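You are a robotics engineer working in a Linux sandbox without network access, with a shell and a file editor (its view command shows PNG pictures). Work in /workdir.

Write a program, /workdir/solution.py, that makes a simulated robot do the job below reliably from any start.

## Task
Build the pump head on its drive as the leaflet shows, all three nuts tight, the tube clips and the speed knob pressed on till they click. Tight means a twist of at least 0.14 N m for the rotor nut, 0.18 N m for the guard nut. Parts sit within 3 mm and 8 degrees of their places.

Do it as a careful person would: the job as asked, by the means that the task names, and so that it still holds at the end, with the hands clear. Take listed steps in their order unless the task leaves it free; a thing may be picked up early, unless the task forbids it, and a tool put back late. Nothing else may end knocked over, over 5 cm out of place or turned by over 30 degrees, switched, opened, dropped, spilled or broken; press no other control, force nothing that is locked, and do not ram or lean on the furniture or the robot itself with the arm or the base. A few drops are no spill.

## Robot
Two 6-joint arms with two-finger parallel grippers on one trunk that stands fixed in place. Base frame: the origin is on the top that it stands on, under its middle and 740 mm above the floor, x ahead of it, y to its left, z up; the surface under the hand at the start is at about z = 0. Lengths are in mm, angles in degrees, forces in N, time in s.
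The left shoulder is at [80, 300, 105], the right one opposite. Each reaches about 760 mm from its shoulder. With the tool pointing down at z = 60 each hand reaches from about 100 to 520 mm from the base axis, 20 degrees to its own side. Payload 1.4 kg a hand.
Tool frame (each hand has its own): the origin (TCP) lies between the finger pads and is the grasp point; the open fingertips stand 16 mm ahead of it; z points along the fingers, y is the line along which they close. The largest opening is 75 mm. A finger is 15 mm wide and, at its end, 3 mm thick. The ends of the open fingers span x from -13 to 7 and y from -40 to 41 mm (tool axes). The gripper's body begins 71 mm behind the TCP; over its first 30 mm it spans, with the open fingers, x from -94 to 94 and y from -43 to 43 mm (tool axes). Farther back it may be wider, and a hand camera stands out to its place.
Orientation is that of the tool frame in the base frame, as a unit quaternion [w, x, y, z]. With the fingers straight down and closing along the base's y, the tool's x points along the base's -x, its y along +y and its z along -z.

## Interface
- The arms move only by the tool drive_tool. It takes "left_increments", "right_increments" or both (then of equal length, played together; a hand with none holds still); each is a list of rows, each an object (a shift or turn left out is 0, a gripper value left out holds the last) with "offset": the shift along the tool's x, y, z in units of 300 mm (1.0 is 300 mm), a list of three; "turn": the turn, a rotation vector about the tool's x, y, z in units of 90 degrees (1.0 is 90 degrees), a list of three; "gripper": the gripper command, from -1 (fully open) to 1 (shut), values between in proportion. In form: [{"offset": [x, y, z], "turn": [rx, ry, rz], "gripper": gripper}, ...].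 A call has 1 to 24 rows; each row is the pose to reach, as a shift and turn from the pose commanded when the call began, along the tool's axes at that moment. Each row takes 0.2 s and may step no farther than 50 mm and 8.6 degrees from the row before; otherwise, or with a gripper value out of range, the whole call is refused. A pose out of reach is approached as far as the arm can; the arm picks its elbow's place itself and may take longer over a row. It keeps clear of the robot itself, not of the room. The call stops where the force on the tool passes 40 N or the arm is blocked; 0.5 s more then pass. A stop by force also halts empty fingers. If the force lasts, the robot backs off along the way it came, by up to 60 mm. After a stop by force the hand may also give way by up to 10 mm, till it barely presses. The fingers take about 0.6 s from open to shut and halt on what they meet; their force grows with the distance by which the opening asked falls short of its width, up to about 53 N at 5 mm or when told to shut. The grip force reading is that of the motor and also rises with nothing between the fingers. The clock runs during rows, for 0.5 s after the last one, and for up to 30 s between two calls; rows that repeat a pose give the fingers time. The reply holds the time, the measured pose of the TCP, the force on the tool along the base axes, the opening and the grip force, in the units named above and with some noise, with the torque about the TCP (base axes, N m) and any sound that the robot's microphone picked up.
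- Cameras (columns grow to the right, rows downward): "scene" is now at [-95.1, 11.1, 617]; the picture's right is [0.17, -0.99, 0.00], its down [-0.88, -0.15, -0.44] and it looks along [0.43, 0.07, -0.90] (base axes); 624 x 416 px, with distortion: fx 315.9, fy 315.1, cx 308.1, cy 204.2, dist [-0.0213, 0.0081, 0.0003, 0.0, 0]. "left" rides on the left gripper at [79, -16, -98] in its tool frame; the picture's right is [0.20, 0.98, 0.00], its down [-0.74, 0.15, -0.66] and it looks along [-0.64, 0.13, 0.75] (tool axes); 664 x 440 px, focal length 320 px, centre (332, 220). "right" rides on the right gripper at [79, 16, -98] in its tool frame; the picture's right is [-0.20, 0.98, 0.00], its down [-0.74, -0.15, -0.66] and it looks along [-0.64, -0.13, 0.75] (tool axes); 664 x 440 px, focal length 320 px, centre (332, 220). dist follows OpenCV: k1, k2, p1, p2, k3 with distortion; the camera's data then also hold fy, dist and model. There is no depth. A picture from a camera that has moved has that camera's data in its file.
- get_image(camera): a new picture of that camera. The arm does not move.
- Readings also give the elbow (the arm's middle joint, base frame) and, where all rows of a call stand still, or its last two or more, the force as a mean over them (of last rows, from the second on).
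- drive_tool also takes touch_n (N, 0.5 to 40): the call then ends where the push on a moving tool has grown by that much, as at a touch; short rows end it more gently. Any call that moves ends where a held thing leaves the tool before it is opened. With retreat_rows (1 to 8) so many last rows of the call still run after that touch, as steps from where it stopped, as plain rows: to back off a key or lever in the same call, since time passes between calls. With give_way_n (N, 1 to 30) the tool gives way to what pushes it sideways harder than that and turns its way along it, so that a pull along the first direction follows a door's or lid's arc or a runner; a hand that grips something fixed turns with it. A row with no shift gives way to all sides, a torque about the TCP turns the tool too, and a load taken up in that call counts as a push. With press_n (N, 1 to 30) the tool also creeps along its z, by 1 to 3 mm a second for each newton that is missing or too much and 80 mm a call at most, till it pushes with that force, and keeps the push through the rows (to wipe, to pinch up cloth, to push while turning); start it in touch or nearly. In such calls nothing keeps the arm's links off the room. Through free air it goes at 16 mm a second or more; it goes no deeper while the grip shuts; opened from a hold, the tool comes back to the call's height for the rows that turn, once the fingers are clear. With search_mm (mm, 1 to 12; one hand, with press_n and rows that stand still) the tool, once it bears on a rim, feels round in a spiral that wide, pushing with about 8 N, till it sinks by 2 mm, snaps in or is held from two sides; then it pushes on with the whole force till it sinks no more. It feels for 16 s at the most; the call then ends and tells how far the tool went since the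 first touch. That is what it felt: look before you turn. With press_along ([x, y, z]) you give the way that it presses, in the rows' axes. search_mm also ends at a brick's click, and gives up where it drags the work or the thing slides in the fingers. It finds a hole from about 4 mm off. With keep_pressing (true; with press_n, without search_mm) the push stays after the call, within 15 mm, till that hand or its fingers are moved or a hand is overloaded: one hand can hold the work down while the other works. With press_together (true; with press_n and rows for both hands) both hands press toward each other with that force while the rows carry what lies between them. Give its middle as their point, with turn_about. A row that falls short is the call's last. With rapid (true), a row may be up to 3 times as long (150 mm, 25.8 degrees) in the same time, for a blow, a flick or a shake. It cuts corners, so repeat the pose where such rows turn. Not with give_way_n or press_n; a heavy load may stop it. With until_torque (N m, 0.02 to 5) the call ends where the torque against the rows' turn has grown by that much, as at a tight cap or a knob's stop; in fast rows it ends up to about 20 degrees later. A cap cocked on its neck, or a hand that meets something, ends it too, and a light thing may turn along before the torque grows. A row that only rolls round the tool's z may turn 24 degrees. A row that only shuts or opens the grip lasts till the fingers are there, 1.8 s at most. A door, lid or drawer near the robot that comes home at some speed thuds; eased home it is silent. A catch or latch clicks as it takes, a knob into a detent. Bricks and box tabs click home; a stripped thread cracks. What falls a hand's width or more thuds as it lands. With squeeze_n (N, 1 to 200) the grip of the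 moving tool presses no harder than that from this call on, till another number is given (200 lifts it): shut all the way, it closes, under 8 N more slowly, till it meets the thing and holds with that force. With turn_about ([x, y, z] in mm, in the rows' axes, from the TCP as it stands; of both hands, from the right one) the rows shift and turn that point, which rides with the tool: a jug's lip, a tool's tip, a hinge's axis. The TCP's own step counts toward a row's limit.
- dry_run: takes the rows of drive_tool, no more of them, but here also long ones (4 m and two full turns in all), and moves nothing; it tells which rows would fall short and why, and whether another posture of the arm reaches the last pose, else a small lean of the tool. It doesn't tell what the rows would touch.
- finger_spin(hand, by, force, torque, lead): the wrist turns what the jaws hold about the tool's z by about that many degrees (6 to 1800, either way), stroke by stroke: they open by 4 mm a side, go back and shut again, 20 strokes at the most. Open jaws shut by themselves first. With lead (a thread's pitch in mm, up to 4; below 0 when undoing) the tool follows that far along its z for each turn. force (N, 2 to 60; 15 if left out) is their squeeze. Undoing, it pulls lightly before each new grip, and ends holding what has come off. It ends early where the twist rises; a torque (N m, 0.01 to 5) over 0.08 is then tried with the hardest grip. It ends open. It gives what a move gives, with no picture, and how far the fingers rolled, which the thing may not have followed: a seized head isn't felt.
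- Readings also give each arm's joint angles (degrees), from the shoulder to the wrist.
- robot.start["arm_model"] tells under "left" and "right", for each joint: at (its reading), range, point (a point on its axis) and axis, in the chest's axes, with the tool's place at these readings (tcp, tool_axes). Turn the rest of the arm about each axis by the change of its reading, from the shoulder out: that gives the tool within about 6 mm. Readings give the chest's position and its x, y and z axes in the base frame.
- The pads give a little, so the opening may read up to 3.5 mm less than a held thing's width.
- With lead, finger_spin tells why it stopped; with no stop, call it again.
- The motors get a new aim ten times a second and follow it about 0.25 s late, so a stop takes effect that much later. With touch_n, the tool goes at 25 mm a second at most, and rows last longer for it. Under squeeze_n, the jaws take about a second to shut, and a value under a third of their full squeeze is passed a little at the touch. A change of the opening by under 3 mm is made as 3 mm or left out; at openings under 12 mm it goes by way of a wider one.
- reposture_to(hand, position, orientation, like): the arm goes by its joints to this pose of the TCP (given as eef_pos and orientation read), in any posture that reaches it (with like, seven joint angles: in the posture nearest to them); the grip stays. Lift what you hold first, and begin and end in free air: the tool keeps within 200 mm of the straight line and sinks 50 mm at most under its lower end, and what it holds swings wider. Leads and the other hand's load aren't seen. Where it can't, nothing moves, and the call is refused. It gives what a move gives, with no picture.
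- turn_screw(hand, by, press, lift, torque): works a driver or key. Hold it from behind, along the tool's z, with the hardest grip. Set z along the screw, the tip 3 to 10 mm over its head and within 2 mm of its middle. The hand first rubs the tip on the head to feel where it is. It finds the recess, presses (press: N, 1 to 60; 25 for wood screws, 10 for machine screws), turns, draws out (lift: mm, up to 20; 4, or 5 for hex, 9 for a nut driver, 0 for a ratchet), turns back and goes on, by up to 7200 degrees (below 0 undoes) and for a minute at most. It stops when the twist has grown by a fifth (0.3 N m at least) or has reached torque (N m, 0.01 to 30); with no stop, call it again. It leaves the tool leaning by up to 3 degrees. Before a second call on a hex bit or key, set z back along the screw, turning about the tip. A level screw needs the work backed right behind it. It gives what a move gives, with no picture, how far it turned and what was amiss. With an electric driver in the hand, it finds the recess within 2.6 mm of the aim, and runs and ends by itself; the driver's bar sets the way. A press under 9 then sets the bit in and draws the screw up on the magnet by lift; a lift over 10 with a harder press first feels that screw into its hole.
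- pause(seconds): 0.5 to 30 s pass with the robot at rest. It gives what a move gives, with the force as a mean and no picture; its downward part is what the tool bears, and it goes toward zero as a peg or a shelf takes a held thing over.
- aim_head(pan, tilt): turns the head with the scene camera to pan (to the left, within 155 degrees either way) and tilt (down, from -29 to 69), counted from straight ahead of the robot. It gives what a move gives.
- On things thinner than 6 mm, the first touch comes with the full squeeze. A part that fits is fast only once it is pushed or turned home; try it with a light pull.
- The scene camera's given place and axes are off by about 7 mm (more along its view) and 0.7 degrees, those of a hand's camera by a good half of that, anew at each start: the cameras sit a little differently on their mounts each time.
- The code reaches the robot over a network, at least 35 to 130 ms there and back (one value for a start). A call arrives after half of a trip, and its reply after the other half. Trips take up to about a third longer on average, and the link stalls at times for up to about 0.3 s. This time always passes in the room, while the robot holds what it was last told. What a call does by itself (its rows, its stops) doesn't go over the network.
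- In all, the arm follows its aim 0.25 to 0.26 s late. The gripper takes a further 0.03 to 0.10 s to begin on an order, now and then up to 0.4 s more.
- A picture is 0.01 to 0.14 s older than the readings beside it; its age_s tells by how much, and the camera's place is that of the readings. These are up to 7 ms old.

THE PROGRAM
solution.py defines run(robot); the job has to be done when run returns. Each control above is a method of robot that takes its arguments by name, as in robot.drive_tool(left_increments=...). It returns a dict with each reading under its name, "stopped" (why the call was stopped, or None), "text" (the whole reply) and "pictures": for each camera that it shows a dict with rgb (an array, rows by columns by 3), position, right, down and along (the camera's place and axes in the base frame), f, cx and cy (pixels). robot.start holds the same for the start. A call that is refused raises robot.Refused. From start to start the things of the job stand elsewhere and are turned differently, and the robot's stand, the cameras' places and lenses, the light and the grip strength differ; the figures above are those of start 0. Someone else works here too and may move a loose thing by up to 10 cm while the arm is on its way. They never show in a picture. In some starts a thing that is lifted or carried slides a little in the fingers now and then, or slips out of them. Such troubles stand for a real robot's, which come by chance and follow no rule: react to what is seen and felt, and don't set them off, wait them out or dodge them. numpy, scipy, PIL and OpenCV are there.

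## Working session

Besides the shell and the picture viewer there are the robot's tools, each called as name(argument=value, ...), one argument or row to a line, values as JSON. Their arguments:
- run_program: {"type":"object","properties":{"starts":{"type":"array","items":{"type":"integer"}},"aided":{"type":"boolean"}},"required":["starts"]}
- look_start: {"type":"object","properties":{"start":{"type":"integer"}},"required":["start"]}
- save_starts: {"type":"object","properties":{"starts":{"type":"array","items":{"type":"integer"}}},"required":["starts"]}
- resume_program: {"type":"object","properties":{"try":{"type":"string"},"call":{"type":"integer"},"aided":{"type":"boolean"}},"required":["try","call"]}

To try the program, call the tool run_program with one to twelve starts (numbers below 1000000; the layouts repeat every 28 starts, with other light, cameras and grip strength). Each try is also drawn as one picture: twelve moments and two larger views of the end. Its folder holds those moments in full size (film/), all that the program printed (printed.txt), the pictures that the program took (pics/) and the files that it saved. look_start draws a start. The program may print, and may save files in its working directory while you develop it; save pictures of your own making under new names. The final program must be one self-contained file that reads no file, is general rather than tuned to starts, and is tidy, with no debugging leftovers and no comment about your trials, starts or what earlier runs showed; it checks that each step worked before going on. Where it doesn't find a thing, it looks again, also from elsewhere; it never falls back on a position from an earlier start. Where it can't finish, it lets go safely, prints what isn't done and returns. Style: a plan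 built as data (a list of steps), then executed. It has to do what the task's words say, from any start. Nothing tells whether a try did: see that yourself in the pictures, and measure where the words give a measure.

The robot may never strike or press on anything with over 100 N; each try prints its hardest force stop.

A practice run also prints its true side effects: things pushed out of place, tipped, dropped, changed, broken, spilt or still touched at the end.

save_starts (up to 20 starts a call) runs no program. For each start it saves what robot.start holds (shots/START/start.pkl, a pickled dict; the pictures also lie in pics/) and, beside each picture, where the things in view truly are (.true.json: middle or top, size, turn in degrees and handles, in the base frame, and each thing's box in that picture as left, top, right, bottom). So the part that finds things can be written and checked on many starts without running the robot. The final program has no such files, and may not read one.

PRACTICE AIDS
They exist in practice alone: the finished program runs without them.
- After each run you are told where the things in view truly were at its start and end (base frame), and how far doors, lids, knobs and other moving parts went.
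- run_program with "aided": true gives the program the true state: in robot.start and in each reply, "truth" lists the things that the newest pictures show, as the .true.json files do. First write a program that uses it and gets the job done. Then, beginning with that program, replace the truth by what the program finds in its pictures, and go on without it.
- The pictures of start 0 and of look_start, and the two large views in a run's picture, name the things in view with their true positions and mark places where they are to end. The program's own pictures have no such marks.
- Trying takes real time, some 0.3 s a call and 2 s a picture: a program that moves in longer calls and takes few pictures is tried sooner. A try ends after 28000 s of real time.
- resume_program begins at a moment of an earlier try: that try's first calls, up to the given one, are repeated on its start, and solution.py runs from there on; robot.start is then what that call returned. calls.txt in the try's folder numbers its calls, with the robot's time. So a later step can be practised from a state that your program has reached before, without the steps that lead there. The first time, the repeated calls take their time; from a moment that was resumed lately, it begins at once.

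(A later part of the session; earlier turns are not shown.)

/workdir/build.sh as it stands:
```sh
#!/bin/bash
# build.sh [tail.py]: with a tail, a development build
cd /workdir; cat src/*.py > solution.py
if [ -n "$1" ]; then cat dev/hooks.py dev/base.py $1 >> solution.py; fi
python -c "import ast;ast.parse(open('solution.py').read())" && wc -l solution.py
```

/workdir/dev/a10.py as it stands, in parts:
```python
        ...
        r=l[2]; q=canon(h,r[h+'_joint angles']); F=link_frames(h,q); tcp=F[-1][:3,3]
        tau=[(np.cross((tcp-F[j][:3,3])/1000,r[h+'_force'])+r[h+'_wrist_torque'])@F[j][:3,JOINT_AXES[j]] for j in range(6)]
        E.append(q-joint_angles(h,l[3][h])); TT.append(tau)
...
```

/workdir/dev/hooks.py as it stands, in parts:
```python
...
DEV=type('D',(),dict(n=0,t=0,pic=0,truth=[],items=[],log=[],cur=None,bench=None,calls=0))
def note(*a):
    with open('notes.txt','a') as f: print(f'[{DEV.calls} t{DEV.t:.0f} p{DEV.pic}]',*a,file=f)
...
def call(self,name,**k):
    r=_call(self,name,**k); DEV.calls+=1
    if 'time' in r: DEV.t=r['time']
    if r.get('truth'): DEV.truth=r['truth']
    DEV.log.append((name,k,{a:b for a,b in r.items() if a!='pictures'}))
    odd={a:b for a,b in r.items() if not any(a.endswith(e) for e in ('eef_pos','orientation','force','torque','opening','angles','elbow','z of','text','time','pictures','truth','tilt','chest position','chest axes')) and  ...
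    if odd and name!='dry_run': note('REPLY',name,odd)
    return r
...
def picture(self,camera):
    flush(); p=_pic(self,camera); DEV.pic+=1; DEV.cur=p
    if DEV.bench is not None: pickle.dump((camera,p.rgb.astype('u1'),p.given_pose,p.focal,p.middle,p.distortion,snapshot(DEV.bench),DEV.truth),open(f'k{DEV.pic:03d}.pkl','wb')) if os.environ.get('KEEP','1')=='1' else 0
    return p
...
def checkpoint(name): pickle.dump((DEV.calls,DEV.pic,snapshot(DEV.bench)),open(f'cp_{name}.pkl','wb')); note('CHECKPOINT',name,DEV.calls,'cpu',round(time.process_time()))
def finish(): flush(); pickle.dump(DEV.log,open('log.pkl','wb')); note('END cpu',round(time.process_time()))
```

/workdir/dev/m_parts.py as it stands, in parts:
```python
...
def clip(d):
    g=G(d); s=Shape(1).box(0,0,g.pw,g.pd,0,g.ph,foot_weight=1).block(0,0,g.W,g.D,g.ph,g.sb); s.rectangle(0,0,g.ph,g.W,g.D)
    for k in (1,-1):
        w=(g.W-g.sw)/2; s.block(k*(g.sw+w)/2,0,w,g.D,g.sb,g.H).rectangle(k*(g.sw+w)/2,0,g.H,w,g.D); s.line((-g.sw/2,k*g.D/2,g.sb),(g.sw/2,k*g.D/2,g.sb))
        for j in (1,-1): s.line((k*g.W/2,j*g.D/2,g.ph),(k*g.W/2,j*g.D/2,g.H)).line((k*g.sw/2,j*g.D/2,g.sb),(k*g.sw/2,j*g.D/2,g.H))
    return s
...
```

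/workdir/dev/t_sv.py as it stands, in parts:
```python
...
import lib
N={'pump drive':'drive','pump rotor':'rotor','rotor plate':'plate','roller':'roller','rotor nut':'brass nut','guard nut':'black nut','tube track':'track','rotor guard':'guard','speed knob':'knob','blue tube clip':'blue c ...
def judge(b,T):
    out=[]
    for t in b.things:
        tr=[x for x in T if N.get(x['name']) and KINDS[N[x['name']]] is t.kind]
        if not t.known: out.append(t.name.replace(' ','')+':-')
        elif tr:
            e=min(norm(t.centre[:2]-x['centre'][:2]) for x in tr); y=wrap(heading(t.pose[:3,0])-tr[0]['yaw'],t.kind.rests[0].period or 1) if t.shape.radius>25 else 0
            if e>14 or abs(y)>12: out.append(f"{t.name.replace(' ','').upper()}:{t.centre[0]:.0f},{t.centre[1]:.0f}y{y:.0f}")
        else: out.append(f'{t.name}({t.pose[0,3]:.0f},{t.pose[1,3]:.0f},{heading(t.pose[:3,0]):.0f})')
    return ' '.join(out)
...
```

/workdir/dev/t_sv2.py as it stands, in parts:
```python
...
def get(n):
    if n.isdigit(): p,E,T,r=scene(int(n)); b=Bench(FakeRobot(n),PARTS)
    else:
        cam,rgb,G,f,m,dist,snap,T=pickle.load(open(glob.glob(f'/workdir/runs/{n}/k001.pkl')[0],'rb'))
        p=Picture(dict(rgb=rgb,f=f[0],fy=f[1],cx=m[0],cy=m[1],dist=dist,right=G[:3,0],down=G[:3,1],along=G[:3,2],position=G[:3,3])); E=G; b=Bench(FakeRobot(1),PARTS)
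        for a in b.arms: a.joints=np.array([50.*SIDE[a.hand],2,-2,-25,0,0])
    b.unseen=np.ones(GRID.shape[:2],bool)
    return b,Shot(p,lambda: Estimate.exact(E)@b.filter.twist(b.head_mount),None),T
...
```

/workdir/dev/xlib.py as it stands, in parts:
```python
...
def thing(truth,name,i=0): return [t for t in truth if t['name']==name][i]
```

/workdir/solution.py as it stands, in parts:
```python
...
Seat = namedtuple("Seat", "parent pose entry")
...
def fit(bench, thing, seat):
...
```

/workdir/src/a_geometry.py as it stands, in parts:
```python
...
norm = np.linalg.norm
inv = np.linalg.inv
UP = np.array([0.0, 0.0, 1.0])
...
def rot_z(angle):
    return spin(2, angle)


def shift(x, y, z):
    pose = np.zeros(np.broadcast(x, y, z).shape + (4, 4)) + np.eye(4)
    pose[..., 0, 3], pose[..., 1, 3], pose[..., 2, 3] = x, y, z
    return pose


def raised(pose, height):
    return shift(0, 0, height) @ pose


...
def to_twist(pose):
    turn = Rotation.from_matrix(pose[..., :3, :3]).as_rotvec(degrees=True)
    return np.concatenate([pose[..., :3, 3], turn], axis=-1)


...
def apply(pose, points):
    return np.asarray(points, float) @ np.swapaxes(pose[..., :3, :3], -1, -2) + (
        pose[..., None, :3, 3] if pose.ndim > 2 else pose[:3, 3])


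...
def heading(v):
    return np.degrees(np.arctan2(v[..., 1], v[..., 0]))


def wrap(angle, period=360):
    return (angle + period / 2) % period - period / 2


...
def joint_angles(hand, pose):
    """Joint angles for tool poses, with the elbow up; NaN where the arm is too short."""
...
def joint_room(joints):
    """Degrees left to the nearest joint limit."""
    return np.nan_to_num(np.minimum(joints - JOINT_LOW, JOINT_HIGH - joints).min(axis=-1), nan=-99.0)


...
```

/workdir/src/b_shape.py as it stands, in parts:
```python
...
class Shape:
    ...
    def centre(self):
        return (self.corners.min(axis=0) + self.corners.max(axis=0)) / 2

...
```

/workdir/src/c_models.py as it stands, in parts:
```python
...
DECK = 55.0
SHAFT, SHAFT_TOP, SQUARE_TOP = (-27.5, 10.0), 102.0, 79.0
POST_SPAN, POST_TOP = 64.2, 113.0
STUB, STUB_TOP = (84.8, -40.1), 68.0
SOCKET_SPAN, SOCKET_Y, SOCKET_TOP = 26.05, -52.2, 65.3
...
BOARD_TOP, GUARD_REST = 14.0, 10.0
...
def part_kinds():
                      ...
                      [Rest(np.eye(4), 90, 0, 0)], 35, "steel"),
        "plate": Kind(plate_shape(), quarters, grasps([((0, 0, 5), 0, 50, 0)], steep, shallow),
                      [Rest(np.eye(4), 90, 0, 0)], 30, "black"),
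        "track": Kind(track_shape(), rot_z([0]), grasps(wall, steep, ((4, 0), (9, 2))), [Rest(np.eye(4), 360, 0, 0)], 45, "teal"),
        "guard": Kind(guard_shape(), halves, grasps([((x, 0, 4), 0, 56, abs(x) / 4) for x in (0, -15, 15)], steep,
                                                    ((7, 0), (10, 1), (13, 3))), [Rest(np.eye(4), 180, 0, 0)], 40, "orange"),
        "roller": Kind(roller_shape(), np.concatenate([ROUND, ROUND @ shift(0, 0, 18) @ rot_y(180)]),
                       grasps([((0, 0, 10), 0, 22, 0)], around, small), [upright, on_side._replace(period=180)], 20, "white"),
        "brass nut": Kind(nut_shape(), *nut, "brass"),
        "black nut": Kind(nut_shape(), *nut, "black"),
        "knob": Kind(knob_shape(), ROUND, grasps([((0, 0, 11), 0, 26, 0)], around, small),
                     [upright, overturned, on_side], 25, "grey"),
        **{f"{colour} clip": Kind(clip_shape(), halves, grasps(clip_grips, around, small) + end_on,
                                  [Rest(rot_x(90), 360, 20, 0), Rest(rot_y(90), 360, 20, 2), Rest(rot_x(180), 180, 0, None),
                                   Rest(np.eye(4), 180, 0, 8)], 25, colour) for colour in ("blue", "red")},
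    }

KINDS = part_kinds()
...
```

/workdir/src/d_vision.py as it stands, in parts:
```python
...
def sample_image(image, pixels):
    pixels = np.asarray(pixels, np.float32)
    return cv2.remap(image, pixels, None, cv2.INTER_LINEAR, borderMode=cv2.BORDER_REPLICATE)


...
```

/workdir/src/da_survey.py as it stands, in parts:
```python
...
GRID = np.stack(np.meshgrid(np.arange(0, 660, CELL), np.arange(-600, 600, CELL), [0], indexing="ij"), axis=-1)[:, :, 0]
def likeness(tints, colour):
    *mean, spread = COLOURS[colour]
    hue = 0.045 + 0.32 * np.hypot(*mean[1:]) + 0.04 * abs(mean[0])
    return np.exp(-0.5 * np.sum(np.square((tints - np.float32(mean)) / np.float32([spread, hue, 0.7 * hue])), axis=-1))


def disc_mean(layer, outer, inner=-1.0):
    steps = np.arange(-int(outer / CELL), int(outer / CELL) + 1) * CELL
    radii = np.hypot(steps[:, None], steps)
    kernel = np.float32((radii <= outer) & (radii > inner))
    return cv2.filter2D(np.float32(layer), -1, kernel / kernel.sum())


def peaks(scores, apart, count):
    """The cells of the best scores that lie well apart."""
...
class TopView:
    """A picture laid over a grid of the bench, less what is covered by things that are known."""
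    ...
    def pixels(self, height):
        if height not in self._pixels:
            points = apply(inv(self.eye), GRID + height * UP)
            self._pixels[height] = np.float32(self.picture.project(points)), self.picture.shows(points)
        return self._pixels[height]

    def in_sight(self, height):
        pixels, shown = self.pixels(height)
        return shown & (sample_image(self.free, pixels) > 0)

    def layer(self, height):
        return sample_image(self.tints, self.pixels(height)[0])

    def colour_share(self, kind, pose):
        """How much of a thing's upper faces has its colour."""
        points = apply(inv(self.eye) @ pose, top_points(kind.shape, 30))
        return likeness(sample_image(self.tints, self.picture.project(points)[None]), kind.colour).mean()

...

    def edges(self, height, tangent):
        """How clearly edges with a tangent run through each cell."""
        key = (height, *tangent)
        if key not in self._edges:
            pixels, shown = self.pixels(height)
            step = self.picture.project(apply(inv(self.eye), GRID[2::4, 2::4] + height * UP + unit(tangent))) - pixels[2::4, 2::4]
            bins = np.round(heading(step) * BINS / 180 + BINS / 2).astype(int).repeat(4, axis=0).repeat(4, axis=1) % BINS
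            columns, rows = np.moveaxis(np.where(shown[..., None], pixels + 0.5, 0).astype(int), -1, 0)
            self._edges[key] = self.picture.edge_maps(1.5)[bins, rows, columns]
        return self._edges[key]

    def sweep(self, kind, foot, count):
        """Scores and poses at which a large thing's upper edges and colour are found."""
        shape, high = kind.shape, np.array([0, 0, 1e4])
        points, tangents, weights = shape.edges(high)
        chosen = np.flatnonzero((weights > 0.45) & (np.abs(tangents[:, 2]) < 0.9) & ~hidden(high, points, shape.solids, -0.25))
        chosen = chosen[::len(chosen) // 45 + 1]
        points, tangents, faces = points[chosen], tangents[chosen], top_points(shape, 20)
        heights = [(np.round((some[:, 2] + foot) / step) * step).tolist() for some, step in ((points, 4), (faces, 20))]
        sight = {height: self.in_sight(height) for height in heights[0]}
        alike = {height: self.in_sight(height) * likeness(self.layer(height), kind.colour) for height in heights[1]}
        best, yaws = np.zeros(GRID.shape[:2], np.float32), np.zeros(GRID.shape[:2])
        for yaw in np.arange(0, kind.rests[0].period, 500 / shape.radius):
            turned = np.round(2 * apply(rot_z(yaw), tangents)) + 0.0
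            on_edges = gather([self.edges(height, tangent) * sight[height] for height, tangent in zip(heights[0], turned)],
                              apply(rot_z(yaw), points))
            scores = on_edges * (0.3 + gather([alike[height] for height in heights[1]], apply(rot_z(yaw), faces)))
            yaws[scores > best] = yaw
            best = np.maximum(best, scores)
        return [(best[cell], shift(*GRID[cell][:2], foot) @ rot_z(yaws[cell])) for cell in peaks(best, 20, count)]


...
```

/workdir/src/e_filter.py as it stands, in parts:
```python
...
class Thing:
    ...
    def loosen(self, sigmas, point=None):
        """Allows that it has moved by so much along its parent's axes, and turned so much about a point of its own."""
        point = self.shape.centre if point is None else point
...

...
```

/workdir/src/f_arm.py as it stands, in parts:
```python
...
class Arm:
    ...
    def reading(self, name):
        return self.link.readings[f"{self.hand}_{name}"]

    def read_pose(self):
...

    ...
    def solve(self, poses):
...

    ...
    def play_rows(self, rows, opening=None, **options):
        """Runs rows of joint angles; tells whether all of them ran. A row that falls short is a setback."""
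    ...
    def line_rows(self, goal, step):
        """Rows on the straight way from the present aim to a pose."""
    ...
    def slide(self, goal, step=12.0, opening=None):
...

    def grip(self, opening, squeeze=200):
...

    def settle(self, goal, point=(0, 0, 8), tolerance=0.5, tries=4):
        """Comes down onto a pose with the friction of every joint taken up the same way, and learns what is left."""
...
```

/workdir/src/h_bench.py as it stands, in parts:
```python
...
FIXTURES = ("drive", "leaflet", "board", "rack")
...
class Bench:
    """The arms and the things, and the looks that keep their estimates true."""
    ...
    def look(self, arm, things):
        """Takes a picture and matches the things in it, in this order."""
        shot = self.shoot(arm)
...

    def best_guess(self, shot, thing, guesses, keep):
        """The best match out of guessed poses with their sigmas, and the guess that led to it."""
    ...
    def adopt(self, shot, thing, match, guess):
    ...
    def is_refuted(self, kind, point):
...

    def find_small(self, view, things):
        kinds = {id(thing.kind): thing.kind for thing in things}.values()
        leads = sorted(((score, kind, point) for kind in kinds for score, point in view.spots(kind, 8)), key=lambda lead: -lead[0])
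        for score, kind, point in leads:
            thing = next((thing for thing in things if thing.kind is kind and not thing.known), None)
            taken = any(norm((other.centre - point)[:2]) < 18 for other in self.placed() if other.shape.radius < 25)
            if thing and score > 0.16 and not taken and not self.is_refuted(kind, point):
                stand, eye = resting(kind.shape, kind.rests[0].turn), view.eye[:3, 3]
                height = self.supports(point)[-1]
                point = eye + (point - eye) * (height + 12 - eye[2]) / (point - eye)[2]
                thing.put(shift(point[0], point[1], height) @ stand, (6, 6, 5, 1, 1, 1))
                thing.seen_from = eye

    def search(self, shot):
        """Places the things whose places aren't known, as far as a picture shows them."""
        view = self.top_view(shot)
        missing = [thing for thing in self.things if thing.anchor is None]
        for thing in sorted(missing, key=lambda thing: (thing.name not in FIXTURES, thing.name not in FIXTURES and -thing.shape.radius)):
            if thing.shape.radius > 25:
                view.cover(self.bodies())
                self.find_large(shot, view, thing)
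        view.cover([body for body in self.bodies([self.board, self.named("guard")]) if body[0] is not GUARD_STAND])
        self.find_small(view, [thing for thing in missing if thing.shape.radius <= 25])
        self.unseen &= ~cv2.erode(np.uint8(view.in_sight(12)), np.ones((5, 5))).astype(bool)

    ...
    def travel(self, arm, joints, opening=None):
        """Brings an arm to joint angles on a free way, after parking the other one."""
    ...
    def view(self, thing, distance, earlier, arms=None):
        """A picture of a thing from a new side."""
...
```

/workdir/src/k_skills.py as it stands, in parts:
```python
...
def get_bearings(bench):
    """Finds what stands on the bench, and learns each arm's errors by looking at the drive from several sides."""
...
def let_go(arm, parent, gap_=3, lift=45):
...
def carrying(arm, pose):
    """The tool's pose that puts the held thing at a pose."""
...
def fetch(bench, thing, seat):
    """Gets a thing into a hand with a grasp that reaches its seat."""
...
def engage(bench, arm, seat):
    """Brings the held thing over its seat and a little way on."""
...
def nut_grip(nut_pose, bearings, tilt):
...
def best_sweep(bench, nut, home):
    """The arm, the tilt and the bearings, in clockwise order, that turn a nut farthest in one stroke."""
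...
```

View /workdir/dev/v.png

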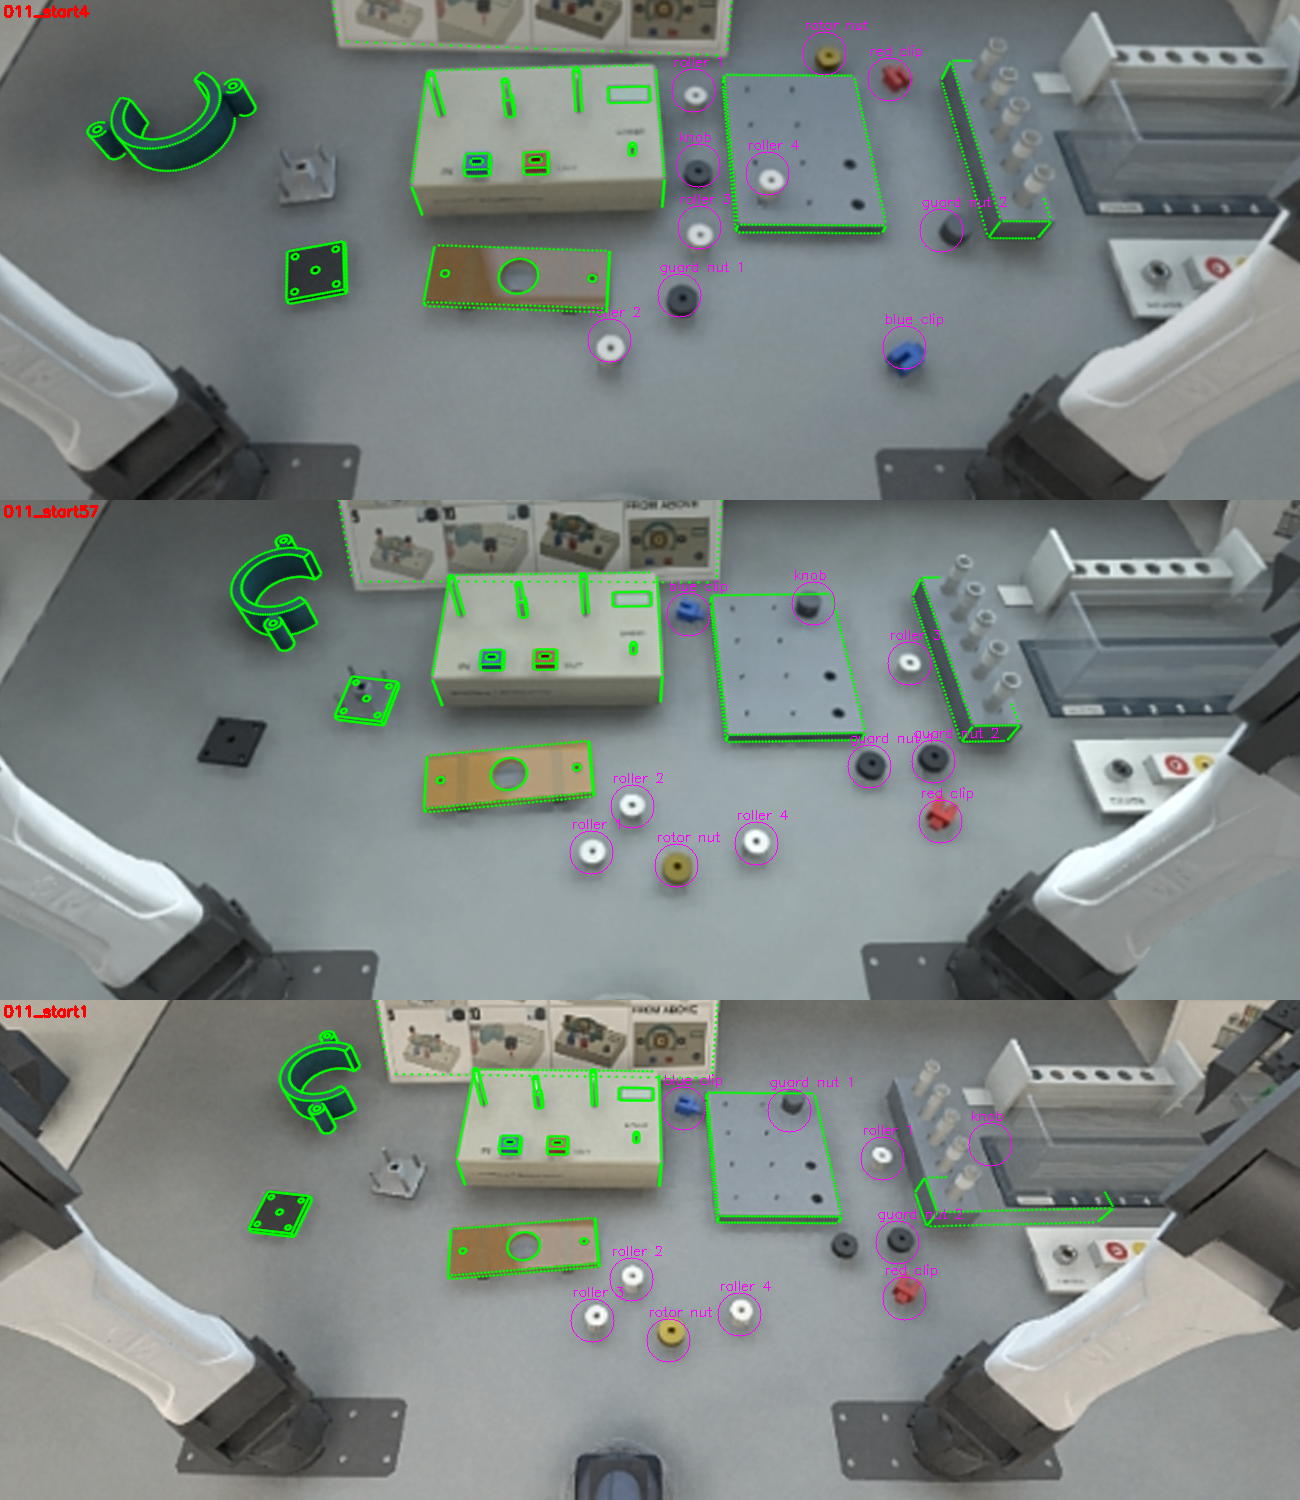

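```bash
cd /workdir/dev; cat > t_sv3.py <<'E'
from t_sv2 import *
WHO=sys.argv[1].split(',')
def find_large(self, shot, view, thing):
    kind=thing.kind
    if thing.name in WHO:
        tr=[x for x in T if N.get(x['name'])==thing.name]; out=[]
        for sc, pose in view.sweep(kind, 0, 6):
            flat = (0.02, 0.02, 0.02) if thing.name in FIXTURES else (0.5, 1, 1)
            match, guess = self.best_guess(shot, thing, [(pose, (5, 5, *flat, 250 / kind.shape.radius))], 3)
            ok=norm(pose[:2,3]-tr[0]['centre'][:2])<25 if tr else norm(pose[:2,3]-(380,-365))<35
            if match: out.append(f"{'*' if ok else ' '}{sc:.3f}/q{match.quality:.2f}/c{view.colour_share(kind, view.eye @ match.pose):.2f}")
        print(n,thing.name,*out)
    _fl(self,shot,view,thing)
_fl=Bench.find_large; Bench.find_large=find_large
for n in sys.argv[2:]:
    b,shot,T=get(n); b.search(shot)
E
python t_sv3.py plate,rotor,rack 011_start4 011_start57 011_start1 011_start29 011_start32 011_start60
```

```text
011_start4 rack  0.168/q0.23/c0.73  0.156/q0.25/c0.61 *0.156/q0.69/c0.47  0.149/q0.46/c0.77  0.142/q0.45/c0.70  0.133/q0.38/c0.71
011_start4 rotor  0.153/q0.24/c0.74  0.109/q0.29/c0.80  0.097/q0.14/c0.60  0.093/q0.16/c0.79  0.089/q0.20/c0.53 *0.087/q0.51/c0.53
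011_start4 plate *0.132/q0.71/c0.48 *0.058/q0.68/c0.52  0.044/q0.32/c0.05  0.042/q0.29/c0.11  0.040/q0.14/c0.13  0.040/q0.24/c0.12
011_start57 rack *0.214/q0.70/c0.72  0.183/q0.43/c0.72  0.181/q0.23/c0.62  0.171/q0.26/c0.63  0.170/q0.54/c0.27  0.167/q0.43/c0.70
011_start57 rotor  0.140/q0.30/c0.89  0.128/q0.14/c0.70  0.112/q0.08/c0.66  0.110/q0.27/c0.75  0.107/q0.27/c0.36  0.107/q0.19/c0.60
011_start57 plate *0.121/q0.64/c0.16  0.074/q0.56/c0.27  0.066/q0.20/c0.26  0.060/q0.21/c0.24  0.043/q0.51/c0.07  0.042/q0.20/c0.00
011_start1 rack  0.156/q0.28/c0.57  0.144/q0.42/c0.16  0.128/q0.48/c0.63  0.126/q0.07/c0.67  0.124/q0.09/c0.73 *0.122/q0.25/c0.45
011_start1 rotor  0.137/q0.25/c0.82  0.116/q0.16/c0.79  0.107/q0.27/c0.80  0.100/q0.20/c0.65  0.094/q0.10/c0.74  0.089/q0.27/c0.60
011_start1 plate *0.150/q0.64/c0.32  0.051/q0.20/c0.26  0.047/q0.17/c0.17 *0.047/q0.64/c0.32  0.037/q0.38/c0.00 *0.037/q0.17/c0.24
011_start29 rack  0.138/q0.37/c0.61  0.115/q0.41/c0.66 *0.109/q0.66/c0.44  0.108/q0.47/c0.70  0.101/q0.44/c0.53  0.098/q0.34/c0.68
011_start29 rotor *0.087/q0.48/c0.58  0.081/q0.14/c0.70  0.076/q0.19/c0.52  0.071/q0.11/c0.81  0.063/q0.30/c0.02  0.063/q0.19/c0.40
011_start29 plate *0.136/q0.62/c0.38 *0.037/q0.62/c0.38 *0.036/q0.24/c0.35  0.035/q0.20/c0.18  0.034/q0.23/c0.11 *0.029/q0.16/c0.32
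011_start32 rack *0.160/q0.66/c0.60 *0.139/q0.18/c0.70  0.129/q0.15/c0.68 *0.124/q0.68/c0.61  0.120/q0.31/c0.56 *0.119/q0.44/c0.66
011_start32 rotor  0.094/q0.22/c0.76  0.086/q0.18/c0.74  0.083/q0.20/c0.59  0.072/q0.16/c0.61  0.072/q0.20/c0.83  0.070/q0.20/c0.58
011_start32 plate *0.114/q0.67/c0.39  0.041/q0.14/c0.10  0.039/q0.27/c0.16 *0.036/q0.19/c0.33  0.031/q0.21/c0.23 *0.028/q0.09/c0.31
011_start60 rack *0.181/q0.68/c0.55  0.165/q0.23/c0.55  0.156/q0.20/c0.56  0.138/q0.37/c0.54  0.137/q0.32/c0.45  0.135/q0.44/c0.24
011_start60 rotor  0.165/q0.21/c0.91  0.149/q0.23/c0.69  0.115/q0.17/c0.80  0.108/q0.31/c0.45  0.102/q0.23/c0.69  0.099/q0.19/c0.57
011_start60 plate *0.149/q0.73/c0.51  0.051/q0.29/c0.20 *0.049/q0.38/c0.49  0.046/q0.25/c0.10  0.046/q0.17/c0.13  0.041/q0.53/c0.08
```

```bash
cd /workdir; python - <<'E'
s=open('src/da_survey.py').read()
s=s.replace('''    hue = 0.045 + 0.32 * np.hypot(*mean[1:]) + 0.04 * abs(mean[0])
    return np.exp(-0.5 * np.sum(np.square((tints - np.float32(mean)) / np.float32([spread, hue, 0.7 * hue])), axis=-1))
''','''    hue = 0.045 + 0.32 * np.hypot(*mean[1:]) + 0.04 * abs(mean[0])
    misses = np.clip(tints, *np.float32([(-1, -9, -9), (0.6, 9, 9)])) - np.float32(mean)
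    return np.exp(-0.5 * np.sum(np.square(misses / np.float32([spread, hue, 0.7 * hue])), axis=-1))
''')
s=s.replace('''    def edges(self, height, tangent):''','''    def blots(self, radius, count):
        """The centres of busy patches of a size on plain ground."""
        slope = np.sum(np.square(np.concatenate(self.picture.slopes, axis=2)), axis=2)
        seen = self.in_sight(12)
        busy = seen * sample_image(slope / (slope + np.float32(2 * self.picture.grain) ** 2), self.pixels(12)[0])
        scores = disc_mean(busy, radius) - disc_mean(busy, 1.7 * radius, 1.3 * radius) / (disc_mean(seen, 1.7 * radius, 1.3 * radius) + 0.05)
        return [GRID[cell] for cell in peaks(scores, radius, count)]

    def edges(self, height, tangent):''')
open('src/da_survey.py','w').write(s)
s=open('src/h_bench.py').read()
a=s.index('    def find_large'); b=s.index('    def find_small')
s=s[:a]+'''    def leads(self, view, thing):
        """Groups of guesses, each for one place where a large thing might stand."""
        kind, flat = thing.kind, (0.02, 0.02, 0.02) if thing.name in FIXTURES else (0.5, 1, 1)
        if thing.name == "rotor":
            return [[(shift(*point) @ rot_z(yaw), (6, 6, *flat, 8)) for yaw in np.arange(0, 90, 22.5)] for point in view.blots(30, 8)]
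        turns = rot_z([0, 180] if thing is self.drive else [0])
        return [[(pose @ turn, (6, 6, *flat, 250 / kind.shape.radius)) for turn in turns]
                for pose in view.sweep(kind, GUARD_REST if thing.name == "guard" else 0, 10 if thing is self.rack else 5)]

    def find_large(self, shot, view, thing):
        kind, options = thing.kind, []
        for guesses in self.leads(view, thing):
            match, guess = self.best_guess(shot, thing, guesses, 3)
            if match and match.share > 0.4 and not self.is_refuted(kind, apply(guess[0], kind.shape.centre)):
                colour = view.colour_share(kind, view.eye @ match.pose)
                options.append((match.quality * min(0.3 + 2 * colour, 1), match, guess))
        if options and max(option[0] for option in options) > (0.52 if thing is self.rack else 0.36):
            self.adopt(shot, thing, *max(options, key=lambda option: option[0])[1:])
            thing.seen_from = view.eye[:3, 3]

'''+s[b:]
s=s.replace('''sorted(missing, key=lambda thing: (thing.name not in FIXTURES, thing.name not in FIXTURES and -thing.shape.radius)):''','''sorted(missing, key=lambda thing: (*FIXTURES, "guard", "track", "plate", thing.name).index(thing.name)):''')
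open('src/h_bench.py','w').write(s)
s=open('src/da_survey.py').read()
s=s.replace('"""Scores and poses at which a large','"""The poses at which a large').replace('return [(best[cell], shift(*GRID[cell][:2], foot) @ rot_z(yaws[cell])) for cell','return [shift(*GRID[cell][:2], foot) @ rot_z(yaws[cell]) for cell')
open('src/da_survey.py','w').write(s)
E
cd dev; cat > t_sv3.py <<'E'
from t_sv2 import *
WHO=sys.argv[1].split(',')
def find_large(self, shot, view, thing):
    kind=thing.kind
    if thing.name in WHO:
        tr=[x for x in T if N.get(x['name'])==thing.name]; out=[]
        for g in self.leads(view,thing):
            match, guess = self.best_guess(shot, thing, g, 3); pose=g[0][0]
            ok=norm(pose[:2,3]-tr[0]['centre'][:2])<25 if tr else norm(pose[:2,3]-(380,-365))<35
            if match: out.append(f"{'*' if ok else ' '}q{match.quality:.2f}/c{view.colour_share(kind, view.eye @ match.pose):.2f}")
        print(n,thing.name,*out)
    _fl(self,shot,view,thing)
_fl=Bench.find_large; Bench.find_large=find_large
for n in sys.argv[2:]:
    b,shot,T=get(n); b.search(shot); print('     ',judge(b,T))
E
python t_sv3.py rotor 011_start4 011_start57 011_start1 011_start29 011_start32 011_start60
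```

```text
011_start4 rotor  q0.16/c0.42  q0.14/c0.33  q0.20/c0.54  q0.18/c0.28  q0.20/c0.49 *q0.51/c0.52  q0.20/c0.49  q0.26/c0.61
      leaflet(514,98,-5) board(380,-178,89) rack(379,-365,89) GUARDNUT2:287,-295y0 KNOB:359,-75y0
011_start57 rotor  q0.22/c0.49  q0.20/c0.44  q0.17/c0.60  q0.18/c0.39  q0.23/c0.59  q0.22/c0.67  q0.27/c0.34  q0.21/c0.60
      DRIVE:392,76y1 leaflet(488,104,-0) board(374,-169,91) rack(380,-358,91) rotor:- PLATE:278,392y1 TRACK:467,395y2 BLUECLIP:447,-72y0 GUARD:236,108y1
011_start1 rotor  q0.19/c0.45  q0.23/c0.48  q0.26/c0.53  q0.22/c0.55 *q0.24/c0.55 *q0.52/c0.56  q0.20/c0.62  q0.25/c0.35
      leaflet(513,92,-1) board(388,-176,89) rack(388,-365,89) TRACK:500,384y0 GUARDNUT1:449,-206y0 KNOB:467,-212y0
011_start29 rotor  q0.18/c0.26  q0.21/c0.39  q0.17/c0.43 *q0.48/c0.57  q0.20/c0.51  q0.26/c0.15  q0.19/c0.39  q0.18/c0.56
      leaflet(491,94,-1) board(370,-175,90) rack(370,-363,90) GUARDNUT1:254,-292y0 GUARDNUT2:432,-203y0 KNOB:417,-94y0
011_start32 rotor  q0.21/c0.44  q0.17/c0.42  q0.14/c0.33  q0.20/c0.54  q0.21/c0.58  q0.19/c0.56  q0.21/c0.64 *q0.26/c0.54
      leaflet(503,90,-3) board(366,-180,89) rack(364,-369,89) rotor:- REDCLIP:468,-289y0
011_start60 rotor  q0.19/c0.37  q0.21/c0.50  q0.21/c0.50  q0.16/c0.27  q0.21/c0.53  q0.21/c0.28 *q0.53/c0.65 *q0.53/c0.66
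      leaflet(510,87,0) board(374,-181,90) rack(376,-372,90) REDCLIP:468,-283y0 GUARDNUT2:281,-298y0 KNOB:148,-235y0
```

```bash
cd /workdir/dev; cat > t_sv4.py <<'E'
from t_sv2 import *
ims=[]
def blots(self, radius, count):
    slope = np.sum(np.square(np.concatenate(self.picture.slopes, axis=2)), axis=2)
    seen = self.in_sight(12)
    busy = seen * sample_image(slope / (slope + np.float32(2 * self.picture.grain) ** 2), self.pixels(12)[0])
    scores = disc_mean(busy, radius) - disc_mean(busy, 1.7 * radius, 1.3 * radius) / (disc_mean(seen, 1.7 * radius, 1.3 * radius) + 0.05)
    im=np.dstack([busy*255,busy*255,busy*255+~seen*80]).astype('u1'); im=np.ascontiguousarray(im); print(self.picture.grain)
    for i,c in enumerate(peaks(scores,radius,count)): cv2.putText(im,str(i),(int(c[1]),int(c[0])),0,.4,(0,255,0))
    ims.append(cv2.resize(im[::-1,::-1],None,fx=1.7,fy=1.7)); return []
TopView.blots=blots
for n in sys.argv[1:]:
    b,shot,T=get(n); b.search(shot)
cv2.imwrite('v.png',np.concatenate([np.concatenate(ims[:2],1),np.concatenate(ims[2:],1)]))
E
python t_sv4.py 011_start4 011_start57 011_start1 011_start32
```

```text
1.5
1.5
1.8105628
2.7996771
```

View /workdir/dev/v.png

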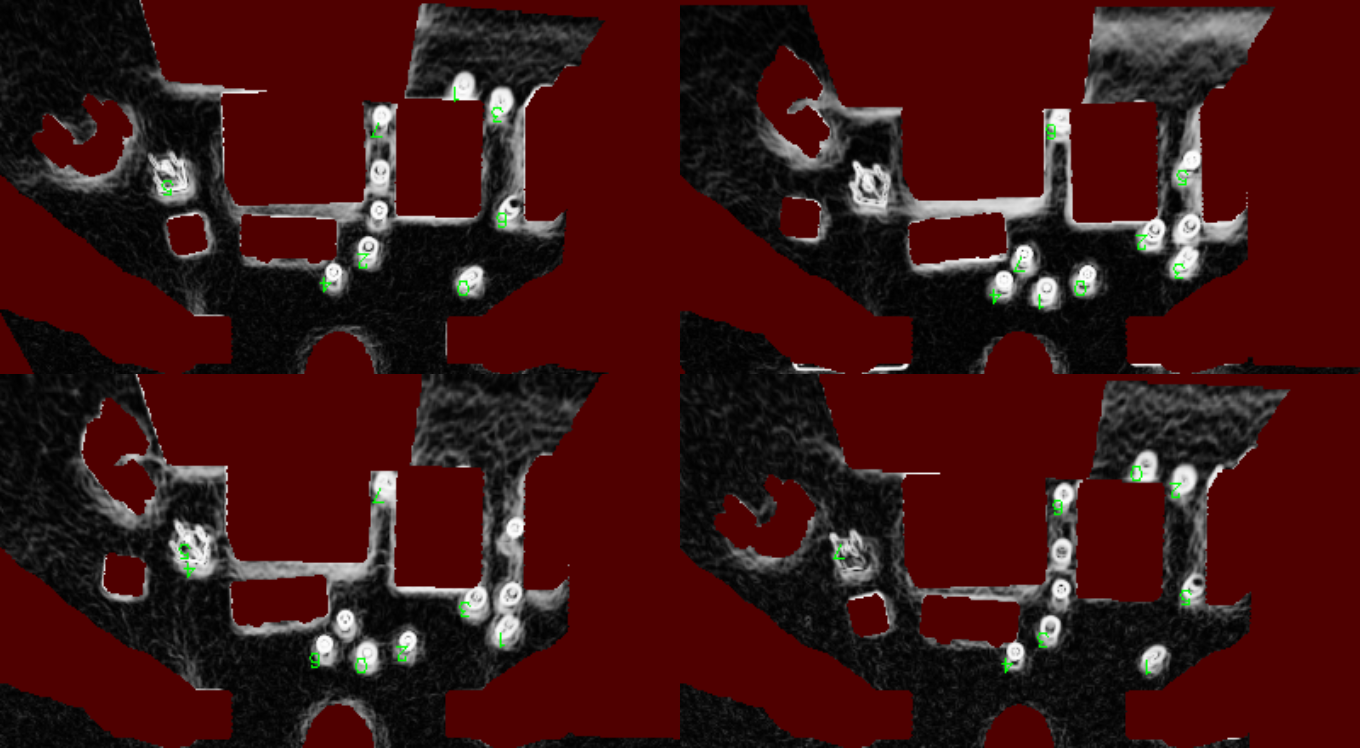

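```bash
cd /workdir; python - <<'E'
s=open('src/da_survey.py').read()
a=s.index('    def blots'); b=s.index('    def edges(self, height')
s=s[:a]+'''    def blots(self, kind, count):
        """The centres of busy patches that have a thing's colour and size."""
        slope = np.sum(np.square(np.concatenate(self.picture.slopes, axis=2)), axis=2)
        busy = sample_image(slope / (slope + np.float32(2 * self.picture.grain) ** 2), self.pixels(12)[0]) ** 2
        busy *= self.in_sight(12) * np.sqrt(likeness(self.layer(12), kind.colour))
        return [GRID[cell] for cell in peaks(cv2.GaussianBlur(disc_mean(busy, 30), (0, 0), 3), 30, count)]

'''+s[b:]
open('src/da_survey.py','w').write(s)
s=open('src/h_bench.py').read()
s=s.replace('(6, 6, *flat, 8)) for yaw in np.arange(0, 90, 22.5)] for point in view.blots(30, 8)]','(7, 7, *flat, 6)) for yaw in np.arange(0, 90, 15)] for point in view.blots(kind, 6)]')
open('src/h_bench.py','w').write(s)
E
cd dev; python t_sv3.py rotor 011_start4 011_start57 011_start1 011_start29 011_start32 011_start60 0 2 7 13
```

```text
011_start4 rotor *q0.51/c0.52  q0.19/c0.50  q0.23/c0.78  q0.20/c0.56  q0.50/c0.54  q0.24/c0.54
      leaflet(515,98,-5) board(381,-178,89) rack(380,-366,89) GUARDNUT2:287,-295y0 KNOB:359,-75y0
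011_start57 rotor  q0.21/c0.60  q0.19/c0.54  q0.17/c0.51  q0.17/c0.69  q0.52/c0.40  q0.21/c0.53
      DRIVE:390,76y1 leaflet(486,104,-0) board(373,-169,91) rack(379,-359,91) ROTOR:328,266y4 PLATE:275,392y1 TRACK:464,395y2 BLUECLIP:447,-72y0 GUARD:234,108y1
011_start1 rotor *q0.52/c0.56  q0.23/c0.55  q0.27/c0.45  q0.20/c0.84  q0.42/c0.61  q0.30/c0.64
      leaflet(513,91,-1) board(388,-177,89) rack(388,-365,89) GUARDNUT1:449,-206y0 KNOB:467,-212y0
011_start29 rotor *q0.48/c0.62  q0.17/c0.53  q0.47/c0.57  q0.18/c0.48  q0.20/c0.49 *q0.27/c0.70
      leaflet(491,94,-1) board(371,-174,90) rack(371,-363,90) GUARDNUT1:254,-292y0 GUARDNUT2:432,-203y0 KNOB:417,-94y0
011_start32 rotor  q0.21/c0.58  q0.24/c0.51  q0.18/c0.60  q0.18/c0.54  q0.27/c0.75 *q0.34/c0.46
      leaflet(503,90,-3) board(366,-180,89) rack(364,-369,89) rotor:- REDCLIP:468,-289y0
011_start60 rotor *q0.53/c0.66  q0.24/c0.50  q0.20/c0.69 *q0.53/c0.65  q0.33/c0.54  q0.22/c0.57
      leaflet(511,87,0) board(374,-181,90) rack(376,-371,90) REDCLIP:468,-283y0 GUARDNUT2:281,-298y0 KNOB:148,-235y0
0 rotor  q0.55/c0.71  q0.23/c0.45  q0.33/c0.74  q0.55/c0.71  q0.09/c0.74  q0.19/c0.09
      leaflet(608,78,165) board:- rack:- roller2:- roller3:- roller4:- rotornut:- track:- blueclip:- redclip:- guard:- GUARDNUT1:151,211y0 GUARDNUT2:142,190y0 knob:-
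2 rotor *q0.53/c0.80  q0.40/c0.73 *q0.52/c0.81  q0.51/c0.78  q0.28/c0.81  q0.19/c0.65
      leaflet(507,77,-3) board(377,-186,89) rack(376,-375,89) ROTORNUT:402,-259y0
7 rotor  q0.24/c0.58  q0.19/c0.43  q0.21/c0.57  q0.31/c0.21  q0.25/c0.29  q0.30/c0.22
      leaflet(451,51,43) rack:- rotor:- ROLLER3:661,-139y0 blueclip:- REDCLIP:419,-256y0
13 rotor  q0.26/c0.11  q0.09/c0.81 *q0.51/c0.60  q0.23/c0.12  q0.17/c0.82  q0.22/c0.64
      leaflet(506,-46,-2) rack:- track:- BLUECLIP:299,-383y0
```

```bash
cd /workdir; cat > dev/base.py <<'E'
NAMES={'pump drive':'drive','pump rotor':'rotor','rotor plate':'plate','roller':'roller','rotor nut':'brass nut','guard nut':'black nut','tube track':'track','rotor guard':'guard','speed knob':'knob','blue tube clip':'blue clip','red tube clip':'red clip','peg board':'board'}
START=int(os.getcwd().split('start')[-1]) if 'start' in os.getcwd() else -1
def judge(b,T,things=None):
    out=[]
    for t in things or b.things:
        tr=[x for x in T if NAMES.get(x['name']) and KINDS[NAMES[x['name']]] is t.kind]
        if not t.known: out.append(t.name.replace(' ','')+':-')
        elif tr:
            e=min(norm(t.centre[:2]-x['centre'][:2]) for x in tr); y=wrap(heading(t.pose[:3,0])-tr[0]['yaw'],t.kind.rests[0].period or 1) if t.shape.radius>25 else 0
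            if e>18 or abs(y)>12: out.append(f"{t.name.replace(' ','').upper()}:{t.centre[0]:.0f},{t.centre[1]:.0f}y{y:.0f}")
        elif t.name in FIXTURES: out.append(f'{t.name}({t.pose[0,3]:.0f},{t.pose[1,3]:.0f},{heading(t.pose[:3,0]):.0f})')
    return ' '.join(out)
def tname(n): return [(t['centre'],t['yaw'],t['tilt']) for t in DEV.truth if t['name']==n]
def begin(bench):
    get_bearings(bench); note('JUDGE',judge(bench,DEV.truth)); checkpoint('cal')
def state(tag,arm,home):
    note(tag,to_twist(inv(home)@(arm.held.pose if arm.held else arm.pose)),'F',arm.reading('force'),'M',arm.reading('wrist_torque'),'dq',arm.aim-arm.joints,'o',arm.opening)
def run(robot):
    bench=Bench(robot,PARTS)
    try: main(bench,bench.named,bench.drive)
    except Exception: note(traceback.format_exc()); print(traceback.format_exc()[-200:])
    finally:
        import resource; note('RSS',resource.getrusage(0).ru_maxrss//1024); checkpoint('end'); finish()
E
cat > dev/x3.py <<'E'
def xscrew(bench,nut,seat,tn):
    d=bench.drive; arm=fetch(bench,nut,seat); seat=engage(bench,arm,seat); home=d.pose@seat.pose
    arm.slide(carrying(arm,raised(home,2)),3); state('pushed',arm,home)
    let_go(arm,d); nut.loosen((1,1,2,2,2,2)); bench.look(arm,[d,nut]); note(tname(tn),to_twist(inv(d.pose@seat.pose)@nut.pose)); checkpoint('on')
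    h=apply(inv(d.pose@seat.pose),nut.pose[:3,3])[2]
    arm,tilt,B=best_sweep(bench,nut,raised(d.pose@seat.pose,h)); note('sweep',arm.hand,tilt,B[0],B[-1])
    G=lambda b,h: nut_grip(raised(d.pose@seat.pose,h),b,tilt)
    mid=min(B,key=lambda b: abs(b-B.mean())+100*(not joint_room(arm.solve(G(b,h+30)))>4))
    bench.travel(arm,arm.solve(G(mid,h+30)),40)
    for _ in range(2): arm.settle(G(mid,h+14),tolerance=.8); bench.look(arm,[d,nut])
    arm.slide(G(mid,h),5); b=mid; last=99
    def turn(b0,b1,step,h0,h1,**k):
        n=int(abs(b1-b0)/step)+1; s=np.arange(1,n+1)/n
        return arm.play_rows(arm.solve(raised(G(b0+(b1-b0)*s,0),h0+(h1-h0)*s)),**k)
    def bearing(): return B.mean()+wrap(heading(arm.pose[:3,1])-90-B.mean())
    for k in range(22):
        turn(b,B[0],15,h,h,rapid=True); state('back',arm,G(B[0],h))
        arm.grip(0,10); state('gripped',arm,G(B[0],h))
        ok=turn(B[0],B[-1],15 if h>1.2 else 7,h-1,h-1-(B[0]-B[-1])/360,until_torque=.25,rapid=True); b=bearing(); state(f'turned {ok} {b:.0f}',arm,G(b,h))
        arm.grip(40); nut.loosen((.1,.1,.6,.1,.1,.1)); bench.look(arm,[d,nut]); h=apply(inv(d.pose@seat.pose),nut.pose[:3,3])[2]; z=min(t[0][2] for t in tname(tn) if t[0][2]>60)
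        note('HEIGHT',round(h,2),tname(tn),tname('pump rotor'))
        if abs(z-last)<.06 and k>3: break
        last=z
    checkpoint('seated')
    for rep in range(2):
        turn(b,B[0]-20,15,h,h,rapid=True); b=B[0]-20; arm.grip(0,200); state('hard',arm,G(b,h))
        for i in range(14):
            turn(b,b-3,3,h,h); b-=3; state(f'step {b-B[0]+20:.0f} at {bearing()-B[0]+20:.1f}',arm,G(b,h))
        arm.grip(40); arm.picture(); note(tname(tn),tname('pump rotor'),tname('pump drive'))
    arm.slide(raised(arm.pose,30))
def xpress(bench,thing,seat,tn,mode):
    d=bench.drive; arm=fetch(bench,thing,seat); seat=engage(bench,arm,seat) if mode!='hover' else seat; home=d.pose@seat.pose; checkpoint('engaged'); state('engaged',arm,home)
    arm.grip(0,200); n0=len(DEV.log)
    if mode=='steps':
        for h in range(0,-45,-4):
            ok=arm.play_rows(arm.line_rows(carrying(arm,raised(home,h)),2)); state(f'cmd {h}',arm,home)
            if not ok or 'click' in DEV.log[-1][2]['text']: break
    else:
        for n in (5,10,15,20,25,30):
            r=bench.link.call('drive_tool',**{arm.hand+'_increments':[{}]*10},press_n=n,press_along=(arm.command[:3,:3].T@-UP).tolist()); note(r['text'][:700]); arm.joints=joint_angles(arm.hand,arm.read_pose()); state(f'press {n}',arm,home)
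            if 'click' in r['text']: break
        arm.command=arm.read_pose(); arm.lag*=0
    bench.look(arm,[thing,d]); note(tname(tn)); state('looked',arm,home); arm.slide(arm.pose,4); state('eased',arm,home)
    let_go(arm,d); thing.loosen((1,1,2,2,2,2)); bench.look(arm,[d,thing]); note(tname(tn),to_twist(inv(d.pose@seat.pose)@thing.pose))
def main(bench,by,d):
    begin(bench)
    clip=lambda c: Seat(d,shift(SHAFT[0]+(-1 if c=='blue' else 1)*SOCKET_SPAN,SOCKET_Y,56.3),9)
    def tried(f,*a):
        try: f(*a)
        except Setback as e:
            note('SETBACK',e)
            for arm in bench.arms:
                if arm.held: raise
    if START in (88,92):
        rotor=by('rotor'); fit(bench,rotor,Seat(d,shift(*SHAFT,DECK),47)); fit(bench,by('plate'),Seat(rotor,shift(0,0,26),21)); checkpoint('plate')
        xscrew(bench,by('rotor nut'),Seat(d,shift(*SHAFT,89),13),'rotor nut')
    elif START in (93,):
        fit(bench,by('track'),Seat(d,shift(*SHAFT,DECK),58)); fit(bench,by('guard'),Seat(d,shift(*SHAFT,92),21)); checkpoint('guard')
        xscrew(bench,by('guard nut 1'),Seat(d,shift(SHAFT[0]-POST_SPAN,SHAFT[1],100),13),'guard nut')
    else:
        mode='steps' if START%2 else 'press'
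        tried(xpress,bench,by('knob'),Seat(d,shift(*STUB,DECK),13),'speed knob',mode)
        for c in ('blue','red'): tried(xpress,bench,by(c+' clip'),clip(c),c+' tube clip',mode)
E
./build.sh dev/x3.py
```

```text
2197 solution.py
```

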